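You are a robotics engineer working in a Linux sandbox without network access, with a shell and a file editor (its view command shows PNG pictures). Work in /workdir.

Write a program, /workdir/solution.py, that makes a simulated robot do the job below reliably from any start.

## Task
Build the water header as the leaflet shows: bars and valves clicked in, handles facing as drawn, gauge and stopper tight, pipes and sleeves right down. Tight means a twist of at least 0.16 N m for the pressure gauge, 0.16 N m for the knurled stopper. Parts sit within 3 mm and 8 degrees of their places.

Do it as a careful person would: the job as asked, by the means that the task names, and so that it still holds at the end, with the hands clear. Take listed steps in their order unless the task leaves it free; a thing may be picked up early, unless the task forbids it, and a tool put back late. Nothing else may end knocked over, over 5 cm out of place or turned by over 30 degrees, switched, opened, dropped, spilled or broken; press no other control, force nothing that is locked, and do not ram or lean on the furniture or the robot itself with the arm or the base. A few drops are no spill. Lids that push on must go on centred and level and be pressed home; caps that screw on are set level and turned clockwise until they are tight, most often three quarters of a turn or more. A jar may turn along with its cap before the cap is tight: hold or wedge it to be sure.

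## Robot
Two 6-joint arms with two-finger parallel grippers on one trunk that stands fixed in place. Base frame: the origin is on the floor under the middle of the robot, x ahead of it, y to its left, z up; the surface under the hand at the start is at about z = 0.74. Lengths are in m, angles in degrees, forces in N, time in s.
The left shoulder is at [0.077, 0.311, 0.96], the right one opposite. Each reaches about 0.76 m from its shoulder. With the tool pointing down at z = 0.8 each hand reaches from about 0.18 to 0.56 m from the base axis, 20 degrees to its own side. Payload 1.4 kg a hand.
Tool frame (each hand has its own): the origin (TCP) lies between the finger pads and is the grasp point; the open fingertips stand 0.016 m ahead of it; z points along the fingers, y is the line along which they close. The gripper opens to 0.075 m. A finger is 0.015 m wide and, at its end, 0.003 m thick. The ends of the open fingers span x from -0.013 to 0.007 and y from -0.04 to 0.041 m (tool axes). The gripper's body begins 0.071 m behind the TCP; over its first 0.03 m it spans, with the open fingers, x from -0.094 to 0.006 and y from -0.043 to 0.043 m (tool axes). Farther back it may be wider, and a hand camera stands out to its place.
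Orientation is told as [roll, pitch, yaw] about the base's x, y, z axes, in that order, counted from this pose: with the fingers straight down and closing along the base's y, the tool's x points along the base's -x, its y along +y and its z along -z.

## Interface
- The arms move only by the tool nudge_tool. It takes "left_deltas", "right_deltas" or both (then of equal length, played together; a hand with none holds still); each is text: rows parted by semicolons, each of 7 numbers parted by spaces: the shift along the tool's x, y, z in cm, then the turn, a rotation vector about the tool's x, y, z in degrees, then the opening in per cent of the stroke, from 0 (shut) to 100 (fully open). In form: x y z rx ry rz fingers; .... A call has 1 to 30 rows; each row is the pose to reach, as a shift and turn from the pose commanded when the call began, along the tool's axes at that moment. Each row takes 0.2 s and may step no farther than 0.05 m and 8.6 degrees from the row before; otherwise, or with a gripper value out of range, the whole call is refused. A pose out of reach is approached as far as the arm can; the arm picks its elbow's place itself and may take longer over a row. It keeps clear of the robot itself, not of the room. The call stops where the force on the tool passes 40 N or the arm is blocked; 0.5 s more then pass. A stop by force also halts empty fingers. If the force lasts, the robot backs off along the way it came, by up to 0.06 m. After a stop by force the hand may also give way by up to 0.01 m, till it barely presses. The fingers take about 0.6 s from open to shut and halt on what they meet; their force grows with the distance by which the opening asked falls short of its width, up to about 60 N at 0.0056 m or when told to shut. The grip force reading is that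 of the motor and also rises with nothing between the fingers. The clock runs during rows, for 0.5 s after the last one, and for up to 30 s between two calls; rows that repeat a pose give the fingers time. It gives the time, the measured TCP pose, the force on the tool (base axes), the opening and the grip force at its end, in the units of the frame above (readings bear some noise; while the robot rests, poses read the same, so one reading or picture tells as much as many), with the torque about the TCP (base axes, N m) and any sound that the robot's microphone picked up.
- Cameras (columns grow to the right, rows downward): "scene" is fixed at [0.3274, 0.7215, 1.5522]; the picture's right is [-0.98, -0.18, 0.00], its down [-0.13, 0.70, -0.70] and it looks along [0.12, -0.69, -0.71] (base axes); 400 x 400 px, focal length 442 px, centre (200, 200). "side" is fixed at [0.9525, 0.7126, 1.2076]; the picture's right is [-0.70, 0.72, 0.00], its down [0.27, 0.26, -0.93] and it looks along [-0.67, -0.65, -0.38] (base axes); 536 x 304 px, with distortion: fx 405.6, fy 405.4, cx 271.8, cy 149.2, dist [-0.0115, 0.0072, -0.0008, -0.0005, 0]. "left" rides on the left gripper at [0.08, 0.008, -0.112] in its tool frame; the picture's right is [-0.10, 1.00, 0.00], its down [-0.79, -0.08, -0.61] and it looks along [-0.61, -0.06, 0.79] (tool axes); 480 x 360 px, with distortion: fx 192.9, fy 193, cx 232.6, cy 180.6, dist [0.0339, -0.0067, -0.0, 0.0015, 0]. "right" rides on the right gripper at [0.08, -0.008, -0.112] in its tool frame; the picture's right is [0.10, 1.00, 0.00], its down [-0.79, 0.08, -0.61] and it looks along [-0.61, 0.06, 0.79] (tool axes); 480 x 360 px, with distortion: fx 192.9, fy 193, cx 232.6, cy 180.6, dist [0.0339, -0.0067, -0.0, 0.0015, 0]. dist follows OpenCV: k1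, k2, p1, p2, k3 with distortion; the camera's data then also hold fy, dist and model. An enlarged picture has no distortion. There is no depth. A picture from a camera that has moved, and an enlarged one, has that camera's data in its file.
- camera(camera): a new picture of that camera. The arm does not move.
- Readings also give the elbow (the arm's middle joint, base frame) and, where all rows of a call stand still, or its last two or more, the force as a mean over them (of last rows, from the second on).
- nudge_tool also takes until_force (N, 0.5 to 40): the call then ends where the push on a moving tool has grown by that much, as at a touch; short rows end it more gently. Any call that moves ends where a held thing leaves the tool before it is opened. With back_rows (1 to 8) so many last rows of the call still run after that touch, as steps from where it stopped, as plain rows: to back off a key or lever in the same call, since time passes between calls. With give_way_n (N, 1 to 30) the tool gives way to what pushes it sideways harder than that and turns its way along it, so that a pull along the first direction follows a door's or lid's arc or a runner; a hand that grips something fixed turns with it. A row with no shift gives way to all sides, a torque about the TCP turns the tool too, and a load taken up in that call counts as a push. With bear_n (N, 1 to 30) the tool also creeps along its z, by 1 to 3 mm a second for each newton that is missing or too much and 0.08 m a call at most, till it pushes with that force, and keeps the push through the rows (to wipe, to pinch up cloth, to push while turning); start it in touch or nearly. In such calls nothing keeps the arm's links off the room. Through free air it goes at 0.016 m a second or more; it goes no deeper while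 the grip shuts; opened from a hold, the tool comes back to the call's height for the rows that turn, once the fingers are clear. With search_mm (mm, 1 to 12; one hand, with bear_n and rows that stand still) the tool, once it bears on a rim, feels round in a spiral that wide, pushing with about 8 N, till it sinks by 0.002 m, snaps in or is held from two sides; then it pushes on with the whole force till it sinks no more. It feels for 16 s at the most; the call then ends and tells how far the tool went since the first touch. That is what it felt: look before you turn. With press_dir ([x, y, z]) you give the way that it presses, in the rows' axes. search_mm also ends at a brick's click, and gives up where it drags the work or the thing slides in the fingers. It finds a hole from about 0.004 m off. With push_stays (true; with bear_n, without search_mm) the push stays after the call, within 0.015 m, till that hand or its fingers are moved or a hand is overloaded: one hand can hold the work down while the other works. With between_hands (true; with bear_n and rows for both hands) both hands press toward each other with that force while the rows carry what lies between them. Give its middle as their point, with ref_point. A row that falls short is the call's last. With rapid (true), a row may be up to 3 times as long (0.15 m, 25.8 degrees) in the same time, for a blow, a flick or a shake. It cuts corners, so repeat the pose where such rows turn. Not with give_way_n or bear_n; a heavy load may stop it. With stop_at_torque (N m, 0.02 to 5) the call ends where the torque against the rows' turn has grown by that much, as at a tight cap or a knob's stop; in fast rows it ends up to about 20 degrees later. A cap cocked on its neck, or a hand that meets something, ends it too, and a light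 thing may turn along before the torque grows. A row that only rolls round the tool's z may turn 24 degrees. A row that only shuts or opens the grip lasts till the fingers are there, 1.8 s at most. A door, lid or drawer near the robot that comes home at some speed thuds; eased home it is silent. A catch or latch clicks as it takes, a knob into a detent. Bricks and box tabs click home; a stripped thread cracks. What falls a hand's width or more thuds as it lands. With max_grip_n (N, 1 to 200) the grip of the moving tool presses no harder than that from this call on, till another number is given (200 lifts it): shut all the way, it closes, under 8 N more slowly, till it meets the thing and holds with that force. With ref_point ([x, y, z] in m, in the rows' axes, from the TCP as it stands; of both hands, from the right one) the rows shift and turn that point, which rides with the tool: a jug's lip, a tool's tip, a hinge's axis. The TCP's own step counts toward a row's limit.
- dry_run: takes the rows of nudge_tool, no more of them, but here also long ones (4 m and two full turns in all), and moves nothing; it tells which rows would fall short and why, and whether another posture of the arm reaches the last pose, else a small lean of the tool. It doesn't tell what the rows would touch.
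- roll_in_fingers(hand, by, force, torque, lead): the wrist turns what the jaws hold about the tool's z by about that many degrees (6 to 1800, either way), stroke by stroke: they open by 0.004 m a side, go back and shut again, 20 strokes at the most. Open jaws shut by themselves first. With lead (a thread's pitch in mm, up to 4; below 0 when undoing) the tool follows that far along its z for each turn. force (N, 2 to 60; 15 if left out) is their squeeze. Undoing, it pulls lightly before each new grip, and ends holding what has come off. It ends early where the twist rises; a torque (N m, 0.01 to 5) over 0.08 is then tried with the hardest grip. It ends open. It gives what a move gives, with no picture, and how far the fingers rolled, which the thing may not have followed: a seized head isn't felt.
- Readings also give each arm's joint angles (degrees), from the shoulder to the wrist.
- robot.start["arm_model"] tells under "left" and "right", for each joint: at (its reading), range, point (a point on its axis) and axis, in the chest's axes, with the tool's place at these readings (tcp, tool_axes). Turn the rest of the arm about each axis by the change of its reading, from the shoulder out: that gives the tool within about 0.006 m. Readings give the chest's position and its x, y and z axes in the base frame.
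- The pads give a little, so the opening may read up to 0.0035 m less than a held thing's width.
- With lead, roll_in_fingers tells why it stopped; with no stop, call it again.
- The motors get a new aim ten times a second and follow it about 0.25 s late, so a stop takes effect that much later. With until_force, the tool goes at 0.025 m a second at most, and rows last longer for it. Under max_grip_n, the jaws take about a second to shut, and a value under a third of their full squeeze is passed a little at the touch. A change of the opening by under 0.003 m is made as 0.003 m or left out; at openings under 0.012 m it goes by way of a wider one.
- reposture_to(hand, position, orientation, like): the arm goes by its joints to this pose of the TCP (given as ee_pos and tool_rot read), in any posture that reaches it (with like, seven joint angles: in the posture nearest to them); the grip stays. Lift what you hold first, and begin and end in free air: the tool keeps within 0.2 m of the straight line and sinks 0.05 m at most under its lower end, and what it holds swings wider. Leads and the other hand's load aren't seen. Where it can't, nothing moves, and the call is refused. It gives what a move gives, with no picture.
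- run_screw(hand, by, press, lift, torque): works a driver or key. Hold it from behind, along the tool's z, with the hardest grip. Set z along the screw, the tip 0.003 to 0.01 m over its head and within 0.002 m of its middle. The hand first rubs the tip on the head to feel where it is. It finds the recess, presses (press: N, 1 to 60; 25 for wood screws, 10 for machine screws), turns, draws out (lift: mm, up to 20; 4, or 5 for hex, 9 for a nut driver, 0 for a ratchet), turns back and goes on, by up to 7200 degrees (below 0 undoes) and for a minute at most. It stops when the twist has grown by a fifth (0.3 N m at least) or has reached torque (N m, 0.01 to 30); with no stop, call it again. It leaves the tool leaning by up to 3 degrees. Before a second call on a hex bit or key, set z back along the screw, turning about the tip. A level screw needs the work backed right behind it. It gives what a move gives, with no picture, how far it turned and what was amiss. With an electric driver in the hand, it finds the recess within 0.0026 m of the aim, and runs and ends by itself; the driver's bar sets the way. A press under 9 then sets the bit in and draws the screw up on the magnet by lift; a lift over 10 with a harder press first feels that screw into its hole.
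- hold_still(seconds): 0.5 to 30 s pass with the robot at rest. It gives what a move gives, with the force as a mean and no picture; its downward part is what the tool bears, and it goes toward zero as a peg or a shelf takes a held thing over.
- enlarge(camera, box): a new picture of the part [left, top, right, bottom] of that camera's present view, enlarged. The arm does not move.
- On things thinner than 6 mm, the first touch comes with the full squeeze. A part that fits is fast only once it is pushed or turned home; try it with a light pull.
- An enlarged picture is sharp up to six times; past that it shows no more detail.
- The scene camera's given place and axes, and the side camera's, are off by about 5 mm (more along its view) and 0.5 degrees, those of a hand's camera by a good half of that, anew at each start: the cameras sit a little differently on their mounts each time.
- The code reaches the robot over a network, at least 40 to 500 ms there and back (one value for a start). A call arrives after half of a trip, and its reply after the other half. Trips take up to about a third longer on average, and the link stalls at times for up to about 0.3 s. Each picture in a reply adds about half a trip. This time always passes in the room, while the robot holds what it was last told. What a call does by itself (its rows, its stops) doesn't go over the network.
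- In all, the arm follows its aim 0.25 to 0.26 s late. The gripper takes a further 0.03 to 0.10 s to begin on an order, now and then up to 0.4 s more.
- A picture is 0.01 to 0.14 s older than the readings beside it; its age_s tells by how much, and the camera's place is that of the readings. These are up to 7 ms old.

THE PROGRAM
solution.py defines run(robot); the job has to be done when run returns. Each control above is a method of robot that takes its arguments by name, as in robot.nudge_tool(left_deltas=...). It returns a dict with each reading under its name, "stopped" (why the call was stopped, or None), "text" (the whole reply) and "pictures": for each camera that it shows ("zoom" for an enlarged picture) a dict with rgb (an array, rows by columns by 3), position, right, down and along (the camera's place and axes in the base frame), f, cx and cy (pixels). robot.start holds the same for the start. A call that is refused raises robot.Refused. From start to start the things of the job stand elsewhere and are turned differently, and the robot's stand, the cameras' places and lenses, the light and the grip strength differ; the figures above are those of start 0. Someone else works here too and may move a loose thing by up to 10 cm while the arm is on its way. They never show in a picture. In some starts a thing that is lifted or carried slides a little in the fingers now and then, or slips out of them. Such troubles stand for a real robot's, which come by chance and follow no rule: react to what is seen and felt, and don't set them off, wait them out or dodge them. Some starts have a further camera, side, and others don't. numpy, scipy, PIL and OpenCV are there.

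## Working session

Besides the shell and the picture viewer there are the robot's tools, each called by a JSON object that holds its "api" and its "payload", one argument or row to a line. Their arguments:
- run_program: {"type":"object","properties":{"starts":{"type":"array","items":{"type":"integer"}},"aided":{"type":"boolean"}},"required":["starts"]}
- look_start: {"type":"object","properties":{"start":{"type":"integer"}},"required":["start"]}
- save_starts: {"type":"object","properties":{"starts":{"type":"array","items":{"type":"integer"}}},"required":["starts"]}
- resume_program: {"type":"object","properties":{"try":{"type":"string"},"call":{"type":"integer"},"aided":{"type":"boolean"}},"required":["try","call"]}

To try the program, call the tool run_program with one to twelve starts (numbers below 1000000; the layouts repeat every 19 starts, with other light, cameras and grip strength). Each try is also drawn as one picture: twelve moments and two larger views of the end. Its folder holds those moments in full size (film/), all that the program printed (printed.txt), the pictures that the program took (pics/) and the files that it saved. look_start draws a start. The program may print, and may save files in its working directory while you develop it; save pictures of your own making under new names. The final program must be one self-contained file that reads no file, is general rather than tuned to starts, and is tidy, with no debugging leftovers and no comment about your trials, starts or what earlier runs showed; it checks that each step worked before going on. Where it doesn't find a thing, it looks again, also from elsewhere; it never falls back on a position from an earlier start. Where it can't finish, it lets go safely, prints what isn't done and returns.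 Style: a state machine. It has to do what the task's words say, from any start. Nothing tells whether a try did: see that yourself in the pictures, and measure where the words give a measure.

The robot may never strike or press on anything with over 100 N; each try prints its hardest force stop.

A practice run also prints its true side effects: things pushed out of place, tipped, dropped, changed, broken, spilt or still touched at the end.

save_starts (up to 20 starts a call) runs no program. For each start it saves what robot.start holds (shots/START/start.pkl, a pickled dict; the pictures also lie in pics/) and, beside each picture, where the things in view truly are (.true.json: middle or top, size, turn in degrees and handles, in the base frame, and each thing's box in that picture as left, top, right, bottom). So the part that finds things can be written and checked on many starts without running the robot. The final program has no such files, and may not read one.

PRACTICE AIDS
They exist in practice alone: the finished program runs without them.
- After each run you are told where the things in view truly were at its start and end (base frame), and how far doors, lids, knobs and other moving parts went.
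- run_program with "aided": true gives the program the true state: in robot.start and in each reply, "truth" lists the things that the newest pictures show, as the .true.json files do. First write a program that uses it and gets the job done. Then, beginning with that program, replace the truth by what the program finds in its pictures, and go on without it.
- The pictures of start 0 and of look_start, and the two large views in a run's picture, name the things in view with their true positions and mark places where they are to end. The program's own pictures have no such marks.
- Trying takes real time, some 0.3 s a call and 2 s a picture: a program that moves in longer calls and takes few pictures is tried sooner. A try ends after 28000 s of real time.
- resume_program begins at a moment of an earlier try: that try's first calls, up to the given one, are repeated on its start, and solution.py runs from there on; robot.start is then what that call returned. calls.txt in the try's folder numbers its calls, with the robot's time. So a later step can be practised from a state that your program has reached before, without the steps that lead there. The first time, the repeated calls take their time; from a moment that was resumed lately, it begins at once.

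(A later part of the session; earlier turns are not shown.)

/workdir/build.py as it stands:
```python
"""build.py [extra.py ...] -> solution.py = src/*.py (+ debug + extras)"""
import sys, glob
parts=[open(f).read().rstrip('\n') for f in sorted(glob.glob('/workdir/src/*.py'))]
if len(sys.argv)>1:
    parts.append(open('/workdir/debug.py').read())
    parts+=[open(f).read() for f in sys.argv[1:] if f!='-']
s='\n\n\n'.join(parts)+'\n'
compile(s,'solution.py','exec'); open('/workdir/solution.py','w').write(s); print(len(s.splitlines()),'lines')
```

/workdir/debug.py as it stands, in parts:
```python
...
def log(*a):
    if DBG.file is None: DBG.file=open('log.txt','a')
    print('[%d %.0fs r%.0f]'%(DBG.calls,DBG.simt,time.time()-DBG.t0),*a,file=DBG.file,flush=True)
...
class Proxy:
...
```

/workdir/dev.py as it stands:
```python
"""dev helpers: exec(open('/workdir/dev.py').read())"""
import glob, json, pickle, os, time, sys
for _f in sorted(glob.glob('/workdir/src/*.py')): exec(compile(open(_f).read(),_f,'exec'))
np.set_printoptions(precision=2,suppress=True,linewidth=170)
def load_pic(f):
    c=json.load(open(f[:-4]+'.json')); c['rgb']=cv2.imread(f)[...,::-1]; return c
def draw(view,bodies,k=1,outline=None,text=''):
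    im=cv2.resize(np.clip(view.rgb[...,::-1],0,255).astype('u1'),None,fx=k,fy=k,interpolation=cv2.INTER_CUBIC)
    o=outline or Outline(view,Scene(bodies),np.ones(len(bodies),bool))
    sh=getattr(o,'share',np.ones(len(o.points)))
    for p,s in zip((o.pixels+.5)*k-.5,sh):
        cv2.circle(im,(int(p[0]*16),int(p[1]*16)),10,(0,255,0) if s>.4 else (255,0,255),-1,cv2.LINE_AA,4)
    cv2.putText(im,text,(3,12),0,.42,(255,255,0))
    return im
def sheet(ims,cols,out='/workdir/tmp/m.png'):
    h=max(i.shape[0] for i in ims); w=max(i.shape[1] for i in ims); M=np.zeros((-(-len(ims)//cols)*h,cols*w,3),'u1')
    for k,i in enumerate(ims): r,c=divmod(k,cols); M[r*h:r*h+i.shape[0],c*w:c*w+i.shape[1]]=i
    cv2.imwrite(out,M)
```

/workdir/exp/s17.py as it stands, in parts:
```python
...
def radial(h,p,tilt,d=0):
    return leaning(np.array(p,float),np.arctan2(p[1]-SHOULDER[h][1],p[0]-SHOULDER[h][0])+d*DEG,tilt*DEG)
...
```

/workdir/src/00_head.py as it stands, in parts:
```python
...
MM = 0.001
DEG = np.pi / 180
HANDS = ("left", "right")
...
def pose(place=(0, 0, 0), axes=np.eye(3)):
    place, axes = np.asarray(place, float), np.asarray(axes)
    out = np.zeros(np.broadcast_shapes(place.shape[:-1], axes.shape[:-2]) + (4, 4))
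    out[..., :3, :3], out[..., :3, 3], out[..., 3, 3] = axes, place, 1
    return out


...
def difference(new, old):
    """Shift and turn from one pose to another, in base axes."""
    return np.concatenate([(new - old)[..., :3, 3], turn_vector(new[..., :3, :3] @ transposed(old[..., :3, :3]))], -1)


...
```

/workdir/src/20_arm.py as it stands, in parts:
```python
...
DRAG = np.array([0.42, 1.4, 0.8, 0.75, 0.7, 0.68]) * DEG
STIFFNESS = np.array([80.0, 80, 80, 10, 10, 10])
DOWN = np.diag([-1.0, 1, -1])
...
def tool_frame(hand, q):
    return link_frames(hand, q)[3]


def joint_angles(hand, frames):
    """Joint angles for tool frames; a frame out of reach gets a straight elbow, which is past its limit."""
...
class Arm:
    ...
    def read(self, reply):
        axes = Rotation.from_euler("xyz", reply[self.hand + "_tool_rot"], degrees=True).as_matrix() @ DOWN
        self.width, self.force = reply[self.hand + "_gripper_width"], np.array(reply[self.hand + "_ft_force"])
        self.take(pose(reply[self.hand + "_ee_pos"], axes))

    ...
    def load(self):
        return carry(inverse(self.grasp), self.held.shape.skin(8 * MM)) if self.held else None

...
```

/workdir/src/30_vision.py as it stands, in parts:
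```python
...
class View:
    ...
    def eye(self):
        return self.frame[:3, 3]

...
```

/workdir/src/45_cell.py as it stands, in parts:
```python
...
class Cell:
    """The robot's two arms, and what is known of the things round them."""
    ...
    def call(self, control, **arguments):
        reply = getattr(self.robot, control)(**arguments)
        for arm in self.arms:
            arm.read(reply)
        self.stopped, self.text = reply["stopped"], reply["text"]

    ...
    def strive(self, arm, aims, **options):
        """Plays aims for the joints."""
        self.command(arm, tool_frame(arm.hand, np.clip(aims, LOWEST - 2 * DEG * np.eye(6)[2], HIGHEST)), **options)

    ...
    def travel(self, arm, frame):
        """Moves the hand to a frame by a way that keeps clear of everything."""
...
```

```bash
cd /workdir && ls runs/029* && cp runs/029_start17/rec.pkl data/rec17.pkl && cp runs/029_start3/rec.pkl data/rec3.pkl && cat > tmp/a.py <<'EOF'
exec(open('/workdir/dev.py').read())
def fused(h,r):
    R=Rotation.from_euler('xyz',r[h+'_tool_rot'],degrees=True).as_matrix()@DOWN; T=pose(r[h+'_ee_pos'],R)
    return joint_angles(h,T),np.array(r[h+'_joint angles'])[[0,1,3,4,5,6]]*DEG,T
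for f in('17','3'):
    rec=pickle.load(open('data/rec%s.pkl'%f,'rb'))
    for h in HANDS:
        A=[fused(h,r[2]) for r in rec]; a=np.array([x[0] for x in A])/DEG; b=np.array([x[1] for x in A])/DEG
        print(f,h,a[0],b[0])
        for j in range(6): 
            s=np.sign(np.corrcoef(a[:,j],b[:,j])[0,1]) if j in(0,3,4) else 1
            print('  ',j,s,(a[:,j]-s*b[:,j]).mean().round(3),(a[:,j]-s*b[:,j]).std().round(3),a[:,j].std().round(3),b[:,j].std().round(3))
print(rec[5][2])
EOF
python tmp/a.py
```

```text
runs/029_start17:
calls.txt
film
film.png
pics
printed.txt
rec.pkl
solution.py

runs/029_start3:
calls.txt
film
film.png
pics
printed.txt
rec.pkl
solution.py
17 left [-11.29  31.19  73.53  40.98   0.53   0.34] [11.3 31.2 73.6 40.9 89.5 -0.3]
   0 -1.0 -0.01 0.032 0.185 0.191
   1 1 -0.013 0.046 0.051 0.033
   2 1 -0.024 0.083 0.108 0.105
   3 1.0 0.027 0.072 1.438 1.429
   4 -1.0 89.987 0.041 0.297 0.298
   5 1 0.584 0.056 0.04 0.025
17 right [20.19 29.32 86.51 44.66 -0.24  0.18] [20.2 29.4 86.4 44.8 89.8  0.2]
   0 1.0 0.004 0.035 0.297 0.298
   1 1 -0.014 0.048 0.081 0.086
   2 1 0.009 0.068 0.154 0.137
   3 1.0 -0.013 0.056 1.344 1.347
   4 1.0 -89.994 0.051 0.669 0.673
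   5 1 -0.006 0.047 0.045 0.05
3 left [-11.65  31.12  73.4   40.98   0.02  -0.12] [11.6 31.1 73.4 41.  90.   0.1]
   0 -1.0 -0.001 0.033 0.156 0.157
   1 1 -0.003 0.044 0.054 0.049
   2 1 -0.003 0.08 0.157 0.151
   3 1.0 0.002 0.064 0.605 0.599
   4 -1.0 90.002 0.053 0.456 0.456
   5 1 -0.182 0.043 0.037 0.017
3 right [19.89 29.18 86.39 45.03 -0.24 -0.39] [19.9 29.1 86.4 45.  89.8 -0.3]
   0 1.0 0.003 0.035 0.285 0.287
   1 1 0.005 0.046 0.06 0.055
   2 1 -0.004 0.062 0.127 0.101
   3 1.0 0.003 0.048 1.899 1.892
   4 1.0 -90.001 0.018 0.358 0.361
   5 1 -0.001 0.047 0.056 0.061
{'stopped': None, 'time_s': 16.1, 'left_ee_pos': [0.5586, 0.1987, 0.9598], 'left_tool_rot': [-0.1, -34.6, -11.4], 'left_ft_force': [1.9, -0.4, 1.5], 'left_torque': [-0.01, 0.03, 0.03], 'left_gripper_width': 0.0751, 'left_gripper_force': 0.1, 'left_joint angles': [11.5, 31.1, 0.0, 73.4, 40.9, 90.0, 0.1], 'left_elbow': [0.2129, 0.2691, 1.186], 'right_ee_pos': [0.4673, -0.1511, 0.8975], 'right_tool_rot': [0.1, -19.4, 20.4], 'right_ft_force': [0.9, -0.5, 0.2], 'right_torque': [0.03, 0.02, 0.04], 'right_gripper_width': 0.0751, 'right_gripper_force': 0.0, 'right_joint angles': [20.0, 29.1, 0.0, 86.4, 45.0, 89.8, -0.3], 'right_elbow': [0.2001, -0.249, 1.1912], "left joints allow a turn about the tool's z of": [120.0, -120.0], "right joints allow a turn about the tool's z of": [120.0, -120.0], 'chest position': [-0.0001, 0.0, 0.96], 'chest axes': [[1.0, 0.0, 0.0], [0.0, 1.0, 0.0], [0.0, 0.0, 1.0]]}
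```

```bash
cd /workdir && cat > tmp/a.py <<'EOF'
exec(open('/workdir/dev.py').read())
from itertools import groupby
def fused(h,r):
    R=Rotation.from_euler('xyz',r[h+'_tool_rot'],degrees=True).as_matrix()@DOWN; T=pose(r[h+'_ee_pos'],R)
    s=-1 if h=='left' else 1
    q=(np.array(r[h+'_joint angles'])[[0,1,3,4,5,6]]-[0,0,0,0,90,0])*[s,1,1,1,s,s]*DEG
    F=tool_frame(h,q); W=1/np.array([.07*MM]*3+[.035*DEG]*3); J=difference(tool_frame(h,q+1e-6*np.eye(6)),F)/1e-6*W
    e=difference(T,F)*W; d=np.linalg.solve(J@J.T+np.eye(6)/(.035*DEG)**2,J@e)
    return q+d,(e-d@J)/W
for f in('17','3'):
    rec=pickle.load(open('data/rec%s.pkl'%f,'rb'))
    for k,h in enumerate(HANDS):
        Q,E=map(np.array,zip(*[fused(h,r[2]) for r in rec])); D=np.diff(Q,axis=0)/DEG
        print('=====',f,h,'res',E.mean(0)/[MM,MM,MM,DEG,DEG,DEG],E.std(0)/[MM,MM,MM,DEG,DEG,DEG],'step std',D.std(0))
        idx=range(1,len(rec))
        for key,g in groupby(idx,lambda i:rec[i][0][:3]):
            g=list(g); j=key[1]
            if key[0]=='tap':
                print(key,' | '.join('%.2f:'%rec[i][0][3]+' '.join('%d'%round(100*D[m-1,j]) for m in range(i,i+4)) for i in g[::4]))
            else:
                print(key,' '.join('%d'%round(100*(rec[i][1][k][-1,j]-Q[i,j])/DEG) for i in g))
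EOF
python tmp/a.py
```

```text
===== 17 left res [-0.01 -0.    0.01  0.01  0.01  0.  ] [0.03 0.02 0.02 0.02 0.03 0.02] step std [0.07 0.02 0.02 0.21 0.08 0.02]
('tap', 3, 0) 1.20:19 0 0 -3 | 1.35:3 1 0 -2 | 1.50:2 2 -2 -12 | 1.65:39 4 -1 -40 | 1.80:61 29 -48 -11 | 1.95:29 12 -11 -30 | 2.10:57 47 -16 -5 | 2.25:70 44 -8 -16 | 2.40:35 1 -70 -29 | 2.55:80 47 -21 -47 | 2.70:77 50 -60 -63
('tap', 3, 1) 1.20:23 0 0 2 | 1.35:10 2 1 0 | 1.50:20 26 -2 -11 | 1.65:20 0 -26 -11 | 1.80:20 26 -15 -11 | 1.95:47 1 -16 16 | 2.10:45 14 -1 -26 | 2.25:8 4 -12 5 | 2.40:29 35 -36 -35 | 2.55:48 17 -10 -1 | 2.70:60 63 -49 -6
('tap', 0, 0) 0.40:8 0 1 -7 | 0.48:0 2 -7 0 | 0.56:-5 7 -1 -2 | 0.64:3 -1 -12 1 | 0.72:9 2 -1 -6 | 0.80:-4 0 3 3 | 0.88:-1 5 2 -8 | 0.96:-7 2 -4 7 | 1.04:5 11 -1 -4
('tap', 0, 1) 0.40:-1 -8 -2 4 | 0.48:1 0 -6 1 | 0.56:4 -2 0 -2 | 0.64:-2 -1 7 -4 | 0.72:-6 3 1 -1 | 0.80:-4 -2 1 7 | 0.88:-1 -1 -4 2 | 0.96:-5 8 -6 5 | 1.04:-4 6 -1 1
('tap', 4, 0) 0.90:5 -2 -5 2 | 1.05:8 -4 -5 0 | 1.20:5 -2 -4 0 | 1.35:12 0 -2 -5 | 1.50:10 0 -5 -14 | 1.65:15 13 -20 -4 | 1.80:26 20 -25 -10 | 1.95:30 20 -30 -22
('tap', 4, 1) 0.90:2 0 -2 0 | 1.05:2 0 -2 0 | 1.20:2 -2 0 2 | 1.35:0 -2 2 -2 | 1.50:2 0 -10 -12 | 1.65:0 10 -8 -12 | 1.80:22 0 -22 -10 | 1.95:15 15 -30 -30
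('run', 3, 1) 47 83 128 90 94 158 111 -76 -91 -79 -152 -126 -77 -86
('run', 3, 3) 99 53 80 31 74 106 100 -140 -139 -87 -125 -128 -95 -158
('run', 0, 1) 40 41 61 62 55 63 56 -48 -47 -59 -60 -43 -28 -25
('run', 0, 3) 60 62 48 50 33 62 47 -24 -36 -24 -41 -18 -25 -35
('run', 4, 1) 105 90 86 107 113 107 86 -94 -96 -82 -93 -95 -98 -74
('run', 4, 3) 97 92 95 90 83 94 87 -86 -100 -80 -84 -101 -72 -64
===== 17 right res [-0.   -0.    0.   -0.   -0.01  0.  ] [0.03 0.02 0.02 0.03 0.03 0.02] step std [0.07 0.02 0.02 0.22 0.09 0.03]
('tap', 3, 0) 1.20:0 1 0 1 | 1.35:20 0 -22 -20 | 1.50:-4 26 0 1 | 1.65:43 11 -23 -29 | 1.80:26 24 -40 0 | 1.95:41 49 -18 -50 | 2.10:44 12 -37 1 | 2.25:50 24 -64 -42 | 2.40:69 59 -39 -8 | 2.55:82 57 -89 -79 | 2.70:54 77 -75 -97
('tap', 3, 1) 1.20:0 2 0 -19 | 1.35:0 7 0 -2 | 1.50:3 6 1 -10 | 1.65:-6 0 -21 -20 | 1.80:30 49 2 -14 | 1.95:40 44 -5 -38 | 2.10:37 44 -5 -9 | 2.25:65 68 -30 -36 | 2.40:77 39 -27 -32 | 2.55:59 57 -22 -24 | 2.70:40 9 -64 -47
('tap', 0, 0) 0.40:1 3 -3 6 | 0.48:0 0 1 0 | 0.56:0 -1 -7 6 | 0.64:3 0 6 1 | 0.72:8 -2 -2 0 | 0.80:3 4 2 1 | 0.88:-2 14 -3 0 | 0.96:-1 2 -9 -5 | 1.04:-2 -1 -17 -6
('tap', 0, 1) 0.40:-3 3 5 0 | 0.48:-4 0 6 10 | 0.56:-7 1 1 7 | 0.64:-8 3 1 -3 | 0.72:0 -3 3 1 | 0.80:-5 -2 2 7 | 0.88:4 -4 3 -5 | 0.96:-1 -12 -16 -5 | 1.04:1 5 -7 -9
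('tap', 4, 0) 0.90:5 -1 -4 1 | 1.05:4 0 -6 -3 | 1.20:5 0 -5 -11 | 1.35:6 4 -20 2 | 1.50:15 14 -9 -11 | 1.65:16 10 -26 -9 | 1.80:31 20 -32 -11 | 1.95:27 20 -35 -41
('tap', 4, 1) 0.90:1 -5 4 1 | 1.05:0 -5 -6 -4 | 1.20:-1 0 -9 -6 | 1.35:5 0 -10 1 | 1.50:-1 1 3 -8 | 1.65:5 4 -9 -5 | 1.80:4 11 -21 -19 | 1.95:4 16 -20 -21
('run', 3, 1) 67 65 39 3 40 86 51 -101 -126 -111 -151 -158 -115 -113
('run', 3, 3) 84 30 82 93 109 87 66 -83 -79 -89 -87 -116 -133 -126
('run', 0, 1) 61 58 55 62 74 72 68 -26 -30 -29 -15 -16 -22 -14
('run', 0, 3) 74 74 65 51 39 55 42 -29 -26 -18 -37 -13 -21 -29
('run', 4, 1) 98 94 102 97 87 91 98 -65 -61 -62 -58 -61 -89 -65
('run', 4, 3) 94 93 64 95 91 97 74 -79 -51 -98 -81 -99 -79 -47
===== 3 left res [-0.    0.    0.    0.    0.   -0.01] [0.03 0.02 0.02 0.02 0.03 0.02] step std [0.05 0.01 0.02 0.2  0.09 0.02]
('tap', 3, 0) 1.20:0 1 -1 -11 | 1.35:1 3 -3 -11 | 1.50:9 0 -10 -13 | 1.65:0 -4 0 -4 | 1.80:14 0 1 0 | 1.95:9 1 -1 -8 | 2.10:48 61 -9 -10 | 2.25:49 20 -31 -38 | 2.40:10 41 -40 -12 | 2.55:51 58 -27 -22 | 2.70:48 34 -33 -48
('tap', 3, 1) 1.20:0 -1 0 0 | 1.35:0 10 -2 4 | 1.50:1 0 -8 4 | 1.65:-4 16 5 2 | 1.80:1 4 -10 0 | 1.95:30 11 -15 0 | 2.10:0 0 -26 -10 | 2.25:15 22 -20 -21 | 2.40:42 0 -30 -13 | 2.55:80 40 -40 -5 | 2.70:41 25 -49 -51
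('tap', 0, 0) 0.40:-6 -1 -9 -1 | 0.48:0 0 0 -2 | 0.56:-1 0 -2 2 | 0.64:-2 2 -1 1 | 0.72:0 -1 5 2 | 0.80:0 0 1 -5 | 0.88:4 -1 0 -6 | 0.96:-1 0 6 -1 | 1.04:13 -1 -7 -4
('tap', 0, 1) 0.40:-3 -1 3 -2 | 0.48:-5 4 11 -3 | 0.56:-6 -3 0 -2 | 0.64:0 -2 3 -1 | 0.72:0 3 1 -6 | 0.80:2 -7 7 -3 | 0.88:-7 0 -1 4 | 0.96:-2 2 2 0 | 1.04:-4 -2 -4 6
('tap', 4, 0) 0.90:0 2 -5 -6 | 1.05:0 0 -4 -5 | 1.20:-2 5 -10 -10 | 1.35:17 15 -12 -3 | 1.50:33 25 -24 -12 | 1.65:35 16 -22 -20 | 1.80:37 28 -20 -18 | 1.95:40 18 -30 -24
('tap', 4, 1) 0.90:-5 -2 0 0 | 1.05:2 -2 0 0 | 1.20:-5 5 -5 0 | 1.35:15 10 0 -5 | 1.50:15 10 -8 -7 | 1.65:17 3 -5 -10 | 1.80:21 20 -18 -21 | 1.95:23 26 -8 -20
('run', 3, 1) 113 154 114 144 97 133 150 -170 -146 -149 -153 -58 -75 -90
('run', 3, 3) 99 159 47 119 134 158 134 -94 -120 -163 -120 -142 -126 -147
('run', 0, 1) 35 33 41 33 32 48 42 -43 -47 -47 -46 -36 -42 -38
('run', 0, 3) 32 38 38 52 34 45 37 -60 -55 -38 -50 -29 -40 -51
('run', 4, 1) 57 83 66 51 66 65 72 -81 -83 -76 -95 -97 -95 -87
('run', 4, 3) 86 95 80 90 86 100 95 -90 -93 -88 -77 -89 -80 -70
===== 3 right res [ 0.  0. -0. -0.  0.  0.] [0.03 0.02 0.02 0.01 0.02 0.02] step std [0.07 0.02 0.02 0.2  0.1  0.03]
('tap', 3, 0) 1.20:4 0 0 -1 | 1.35:-1 0 -8 -3 | 1.50:12 5 -18 -8 | 1.65:28 1 -9 -2 | 1.80:13 17 0 1 | 1.95:41 14 0 -18 | 2.10:43 30 -51 -13 | 2.25:43 19 -35 -35 | 2.40:44 76 -42 -28 | 2.55:67 71 -30 -29 | 2.70:41 35 -71 -65
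('tap', 3, 1) 1.20:-4 4 1 0 | 1.35:9 9 4 -1 | 1.50:6 11 0 -1 | 1.65:0 2 -9 0 | 1.80:10 9 -1 5 | 1.95:47 11 0 1 | 2.10:38 29 3 -1 | 2.25:36 41 -12 -28 | 2.40:51 63 -20 -40 | 2.55:38 42 -11 -8 | 2.70:67 60 -49 -20
('tap', 0, 0) 0.40:4 1 3 -2 | 0.48:1 2 -5 -6 | 0.56:5 2 -6 -1 | 0.64:1 2 1 -4 | 0.72:4 4 0 -8 | 0.80:6 3 -4 -5 | 0.88:5 6 -2 -5 | 0.96:1 5 3 -4 | 1.04:8 0 -10 -10
('tap', 0, 1) 0.40:-7 0 6 5 | 0.48:-6 6 2 -2 | 0.56:0 2 1 -8 | 0.64:0 0 0 1 | 0.72:-3 -5 5 6 | 0.80:0 1 0 4 | 0.88:0 -7 1 4 | 0.96:9 4 -6 -1 | 1.04:0 10 -4 4
('tap', 4, 0) 0.90:1 -1 0 1 | 1.05:-1 1 -1 0 | 1.20:1 0 -10 -1 | 1.35:1 10 -10 -11 | 1.50:21 20 -20 -10 | 1.65:29 21 -21 -19 | 1.80:34 25 -29 -20 | 1.95:46 15 -31 -20
('tap', 4, 1) 0.90:0 1 -1 0 | 1.05:0 0 0 0 | 1.20:-1 0 0 0 | 1.35:0 10 0 1 | 1.50:10 9 -9 -21 | 1.65:16 5 -10 -10 | 1.80:30 20 -11 -9 | 1.95:30 20 -10 -19
('run', 3, 1) 112 103 73 94 110 68 110 -102 -128 -79 -136 -165 -140 -166
('run', 3, 3) 82 120 69 109 102 115 83 -108 -124 -72 -115 -125 -96 -97
('run', 0, 1) 50 58 56 45 49 52 55 -17 -28 -35 -9 -19 -15 -16
('run', 0, 3) 52 70 69 75 66 73 65 -20 -17 -21 -10 -21 -30 -10
('run', 4, 1) 57 80 72 77 87 50 68 -74 -85 -87 -102 -74 -87 -100
('run', 4, 3) 84 63 99 93 89 57 52 -84 -84 -69 -86 -79 -80 -88
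```

```bash
cd /workdir && cat > tmp/b.py <<'EOF'
exec(open('/workdir/tmp/a.py').read().split("for f in('17'")[0])
for f in('17','3'):
    rec=pickle.load(open('data/rec%s.pkl'%f,'rb'))
    for k,h in enumerate(HANDS):
        Q,E=map(np.array,zip(*[fused(h,r[2]) for r in rec])); D=np.diff(Q,axis=0)/DEG; out=[]; C=[]
        for q,r in zip(Q,rec):
            J=difference(tool_frame(h,q+1e-6*np.eye(6)),tool_frame(h,q))/1e-6
            tau=-J@np.r_[r[2][h+'_ft_force'],r[2][h+'_torque']]
            out.append(np.r_[tau/STIFFNESS,r[1][k][-1]-q]/DEG); C.append(difference(tool_frame(h,q+tau/STIFFNESS),tool_frame(h,r[1][k][-1]))/[MM,MM,MM,DEG,DEG,DEG])
        out=np.array(out); C=np.array(C); d=out[:,:6]-out[:,6:]
        print(f,h,'mean',d[1:].mean(0),'std',d[1:].std(0),'cart std',C[1:].std(0),'autocorr',[np.corrcoef(d[2:,j],d[1:-1,j])[0,1].round(2) for j in range(6)])
        print(np.corrcoef(d[1:].T))
        if k==0 and f=='17':
            for i in list(range(1,14))+list(range(95,105))+list(range(228,240)): print(rec[i][0][:2],out[i,:6],out[i,6:],'j1 step %.2f'%D[i-1,0])
EOF
python tmp/b.py
```

```text
17 left mean [ 0.    0.04  0.02  0.13 -0.03  0.  ] std [0.19 0.33 0.55 2.96 0.59 0.21] cart std [13.8   4.16  9.87  0.95  3.7   0.35] autocorr [np.float64(0.07), np.float64(0.18), np.float64(0.26), np.float64(0.25), np.float64(0.25), np.float64(0.19)]
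[[ 1.   -0.03 -0.01  0.01 -0.6   0.53]
 [-0.03  1.    0.91  0.87  0.01  0.  ]
 [-0.01  0.91  1.    0.96 -0.01  0.04]
 [ 0.01  0.87  0.96  1.   -0.01  0.02]
 [-0.6   0.01 -0.01 -0.01  1.   -0.61]
 [ 0.53  0.    0.04  0.02 -0.61  1.  ]]
('tap', 3) [-0.01  0.48  0.76  3.99  0.07  0.02] [-0.1  -0.    0.11 -0.14  0.07 -0.07] j1 step 0.02
('tap', 3) [-0.23  0.12 -0.01 -0.47  0.65 -0.07] [-0.1  -0.    0.1   0.05  0.07 -0.06] j1 step -0.00
('tap', 3) [-0.34  0.29  0.64  3.73  0.97 -0.29] [-0.08  0.    0.11  0.02  0.07 -0.05] j1 step -0.02
('tap', 3) [-0.02  0.51  1.    5.75 -0.01 -0.1 ] [-0.07  0.01  0.11  0.07  0.07 -0.05] j1 step -0.01
('tap', 3) [-0.    0.03  0.22  1.72 -0.15 -0.33] [-0.   -0.    0.11 -0.11  0.09 -0.02] j1 step -0.07
('tap', 3) [ 0.06  0.3   0.49  2.6  -0.21  0.01] [-0.01  0.    0.1   0.04  0.09 -0.02] j1 step 0.01
('tap', 3) [ 0.2   0.31  0.57  3.24 -0.38  0.1 ] [-0.05 -0.    0.1   0.01  0.07 -0.04] j1 step 0.04
('tap', 3) [ 0.07  0.36  0.48  2.35 -0.22 -0.12] [-0.07 -0.03  0.11  0.04  0.07 -0.05] j1 step 0.02
('tap', 3) [-0.24  0.02  0.04  0.16  0.76 -0.5 ] [-0.04 -0.01  0.07  0.01  0.07 -0.03] j1 step -0.04
('tap', 3) [-0.24  0.16 -0.1  -1.31  0.61 -0.4 ] [-0.09 -0.04  0.07 -0.09  0.07 -0.06] j1 step 0.05
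('tap', 3) [ 0.24  0.14 -0.01 -0.66 -0.62  0.17] [-0.11 -0.02  0.07  0.07  0.07 -0.07] j1 step 0.02
('tap', 3) [-0.48  0.13  0.01 -0.35  1.33 -0.39] [-0.07 -0.04  0.11  0.06  0.07 -0.05] j1 step -0.04
('tap', 3) [-0.23 -0.16 -0.31 -1.73  0.43 -0.1 ] [-0.01  0.    0.1  -0.37  0.09 -0.02] j1 step -0.06
('tap', 0) [-0.    0.47  0.72  3.63  0.05  0.09] [ 0.06  0.   -0.07  0.12  0.08 -0.05] j1 step -0.07
('tap', 0) [ 0.2   0.25  0.28  1.03 -0.56  0.22] [-0.    0.   -0.09  0.11  0.08 -0.05] j1 step -0.00
('tap', 0) [-0.03 -0.25 -0.16 -0.16  0.16 -0.12] [ 0.05 -0.   -0.09  0.11  0.1  -0.03] j1 step -0.05
('tap', 0) [ 0.   -0.22 -0.13 -0.15  0.06 -0.15] [-0.08 -0.   -0.1   0.11  0.08 -0.06] j1 step 0.07
('tap', 0) [ 0.09 -0.01  0.06  0.46 -0.44  0.05] [ 0.01 -0.   -0.09  0.11  0.08 -0.06] j1 step -0.01
('tap', 0) [ 0.08 -0.19 -0.06  0.35 -0.58  0.2 ] [ 0.02  0.01 -0.1   0.1   0.08 -0.04] j1 step -0.02
('tap', 0) [-0.04 -0.28 -0.5  -2.81  0.26 -0.17] [-0.04 -0.   -0.1   0.11  0.08 -0.06] j1 step 0.03
('tap', 0) [-0.01  0.15  0.13  0.3   0.16 -0.38] [ 0.01  0.01 -0.09  0.11  0.08 -0.06] j1 step -0.01
('tap', 0) [-0.03  0.37  0.9   5.5   0.15 -0.06] [ 0.11  0.01 -0.07  0.11  0.08 -0.05] j1 step -0.12
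('tap', 0) [ 0.01  0.16  0.13  0.35 -0.13  0.18] [-0.02 -0.   -0.08  0.12  0.08 -0.05] j1 step 0.01
('run', 3) [-0.36 -0.05 -0.17 -0.94  1.14 -0.41] [ 0.13 -0.05 -0.    0.9   0.23 -0.02] j1 step -0.15
('run', 3) [-0.13 -0.26 -0.29 -0.85  0.37 -0.04] [ 0.09 -0.05 -0.02  0.94  0.24 -0.05] j1 step 0.04
('run', 3) [-0.59  0.65  0.96  5.12  1.54 -0.45] [ 0.05 -0.02 -0.04  1.58  0.23 -0.02] j1 step 0.04
('run', 3) [-0.12 -0.04 -0.05 -0.07  0.47 -0.23] [ 0.05 -0.05 -0.01  1.11  0.23 -0.01] j1 step -0.01
('run', 3) [ 0.08  0.72  0.92  4.1  -0.29 -0.02] [ 0.07 -0.04 -0.   -0.76  0.23 -0.01] j1 step -0.01
('run', 3) [-0.13 -0.01 -0.22 -2.03  0.55  0.09] [ 0.08 -0.03 -0.09 -0.91  0.23  0.  ] j1 step -0.01
('run', 3) [ 0.19  0.12 -0.05 -1.28 -0.5  -0.11] [ 0.1  -0.03 -0.08 -0.79  0.25  0.01] j1 step -0.02
('run', 3) [ 0.03 -0.24 -0.75 -5.16 -0.05  0.01] [ 0.05 -0.06 -0.06 -1.52  0.18 -0.01] j1 step 0.05
('run', 3) [ 0.05  0.11  0.11  0.18 -0.06 -0.  ] [ 0.07 -0.04 -0.05 -1.26  0.23 -0.  ] j1 step -0.02
('run', 3) [-0.09  0.29  0.47  2.26  0.33 -0.06] [ 0.02 -0.01 -0.07 -0.77  0.18 -0.03] j1 step 0.05
('run', 3) [-0.48  0.46  0.78  3.97  1.53 -0.53] [ 0.13 -0.01 -0.06 -0.86  0.23 -0.03] j1 step -0.11
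('run', 3) [-0.14  0.14  0.25  1.71  0.36 -0.27] [ 0.02 -0.04 -0.08  0.99  0.18 -0.03] j1 step 0.10
17 right mean [-0.03 -0.02 -0.19 -0.53 -0.02 -0.04] std [0.2  0.27 0.49 2.39 0.61 0.22] cart std [11.8   5.45  5.28  1.26  2.86  0.25] autocorr [np.float64(0.19), np.float64(0.33), np.float64(0.41), np.float64(0.36), np.float64(0.18), np.float64(0.18)]
[[ 1.   -0.09 -0.03 -0.11 -0.59  0.51]
 [-0.09  1.    0.75  0.77  0.06 -0.08]
 [-0.03  0.75  1.    0.92  0.13  0.04]
 [-0.11  0.77  0.92  1.    0.12 -0.03]
 [-0.59  0.06  0.13  0.12  1.   -0.65]
 [ 0.51 -0.08  0.04 -0.03 -0.65  1.  ]]
3 left mean [ 0.01 -0.08  0.17  0.11 -0.1  -0.06] std [0.2  0.31 0.48 2.45 0.57 0.17] cart std [11.21  3.76  9.07  0.8   3.1   0.39] autocorr [np.float64(0.16), np.float64(0.25), np.float64(0.33), np.float64(0.24), np.float64(0.22), np.float64(0.16)]
[[ 1.   -0.01 -0.04  0.   -0.61  0.45]
 [-0.01  1.    0.79  0.8  -0.01 -0.01]
 [-0.04  0.79  1.    0.91  0.08 -0.07]
 [ 0.    0.8   0.91  1.    0.05 -0.06]
 [-0.61 -0.01  0.08  0.05  1.   -0.6 ]
 [ 0.45 -0.01 -0.07 -0.06 -0.6   1.  ]]
3 right mean [-0.04 -0.03 -0.02 -0.09  0.03 -0.05] std [0.18 0.21 0.4  1.91 0.54 0.21] cart std [9.65 4.24 3.75 1.   2.29 0.2 ] autocorr [np.float64(0.37), np.float64(0.18), np.float64(0.4), np.float64(0.3), np.float64(0.1), np.float64(0.18)]
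[[ 1.    0.06  0.1   0.07 -0.53  0.59]
 [ 0.06  1.    0.74  0.69  0.02  0.03]
 [ 0.1   0.74  1.    0.93  0.06  0.1 ]
 [ 0.07  0.69  0.93  1.    0.04  0.08]
 [-0.53  0.02  0.06  0.04  1.   -0.64]
 [ 0.59  0.03  0.1   0.08 -0.64  1.  ]]
```

```bash
cd /workdir && cat > exp/e16.py <<'EOF'
def run(robot):
    robot=Proxy(robot); c=Cell(robot); rec=[]; J=np.eye(6); a=c.arms[0]
    c.travel(a,radial('left',[.56,.2,.96],35)); b=a.q.copy()
    def note(tag):
        r=robot.last; rec.append((tag,{k:v for k,v in r.items() if k not in('pictures','truth','text')}))
        log(tag,r['left_ee_pos'],r['left_joint angles'],r['left_ft_force'],r['left_torque'],'R',r['right_ft_force'])
    def play(tag,rows): c.strive(a,np.array(rows)); note(tag)
    play('start',[b,b])
    for i in range(5): play('zero1',[b])
    for i in range(5): play('zero4',[b]*4)
    for i in range(4): c.call('hold_still',seconds=1); note('hold')
    for d in(.01,.05,.2,.6):
        for i in range(5): play('pulse j4 %s'%d,[b+J[3]*d*DEG,b])
    for d in(.01,.05,.2,.6):
        for i in range(5): play('pulse+still j4 %s'%d,[b+J[3]*d*DEG,b,b,b,b])
    for j in range(6):
        for s in(1,-1,1,-1): play('step j%d %d'%(j+1,s),[b+s*J[j]*DRAG[j]*.6]*4)
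    pickle.dump(rec,open('rec.pkl','wb'))
EOF
python build.py exp/s17.py exp/sk.py exp/e16.py
```

```text
1416 lines
```

{"api": "run_program", "payload": {
  "starts": [17],
  "aided": true
}}

```text
start 17: the program ran to its end; ended at 112 s after 81 calls; force stops 0; side effects: none; picture: runs/030_start17/film.png
truly, at the start (base frame, m): blue pipe stub middle [0.524, 0.539, 0.796], turned -82.0 degrees; copper sleeve middle [0.389, -0.329, 0.764], turned -91.0 degrees; blue pipe stub middle [0.53, 0.49, 0.796], turned -82.0 degrees; copper sleeve middle [0.391, -0.279, 0.764], turned -91.0 degrees; blue pipe stub middle [0.537, 0.44, 0.796], turned -82.0 degrees; copper sleeve middle [0.392, -0.229, 0.764], turned -91.0 degrees; red pipe stub middle [0.543, 0.391, 0.796], turned -82.0 degrees; copper sleeve middle [0.393, -0.179, 0.764], turned -91.0 degrees; red pipe stub middle [0.55, 0.341, 0.796], turned -82.0 degrees; copper sleeve middle [0.394, -0.129, 0.764], turned -91.0 degrees; cold water bar middle [0.389, 0.289, 0.77], turned 75.0 degrees; blue handled valve middle [0.463, -0.131, 0.778], turned -91.0 degrees; blue handled valve middle [0.462, -0.181, 0.778], turned -91.0 degrees; blue handled valve middle [0.461, -0.231, 0.778], turned -91.0 degrees; hot water bar middle [0.462, 0.431, 0.777], turned -82.0 degrees; red handled valve middle [0.459, -0.281, 0.778], turned -91.0 degrees
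truly, at the end (base frame, m): blue pipe stub middle [0.524, 0.539, 0.796], turned -82.0 degrees; copper sleeve middle [0.389, -0.329, 0.764], turned -91.0 degrees; blue pipe stub middle [0.53, 0.49, 0.796], turned -82.0 degrees; copper sleeve middle [0.391, -0.279, 0.764], turned -91.0 degrees; blue pipe stub middle [0.537, 0.44, 0.796], turned -82.0 degrees; copper sleeve middle [0.392, -0.229, 0.764], turned -91.0 degrees; red pipe stub middle [0.543, 0.391, 0.796], turned -82.0 degrees; copper sleeve middle [0.393, -0.179, 0.764], turned -91.0 degrees; red pipe stub middle [0.55, 0.341, 0.796], turned -82.0 degrees; copper sleeve middle [0.394, -0.129, 0.764], turned -91.0 degrees; cold water bar middle [0.389, 0.289, 0.77], turned 75.0 degrees; blue handled valve middle [0.463, -0.131, 0.778], turned -91.0 degrees; blue handled valve middle [0.462, -0.181, 0.778], turned -91.0 degrees; blue handled valve middle [0.461, -0.231, 0.778], turned -91.0 degrees; hot water bar middle [0.462, 0.431, 0.777], turned -82.0 degrees; red handled valve middle [0.459, -0.281, 0.778], turned -91.0 degrees
```

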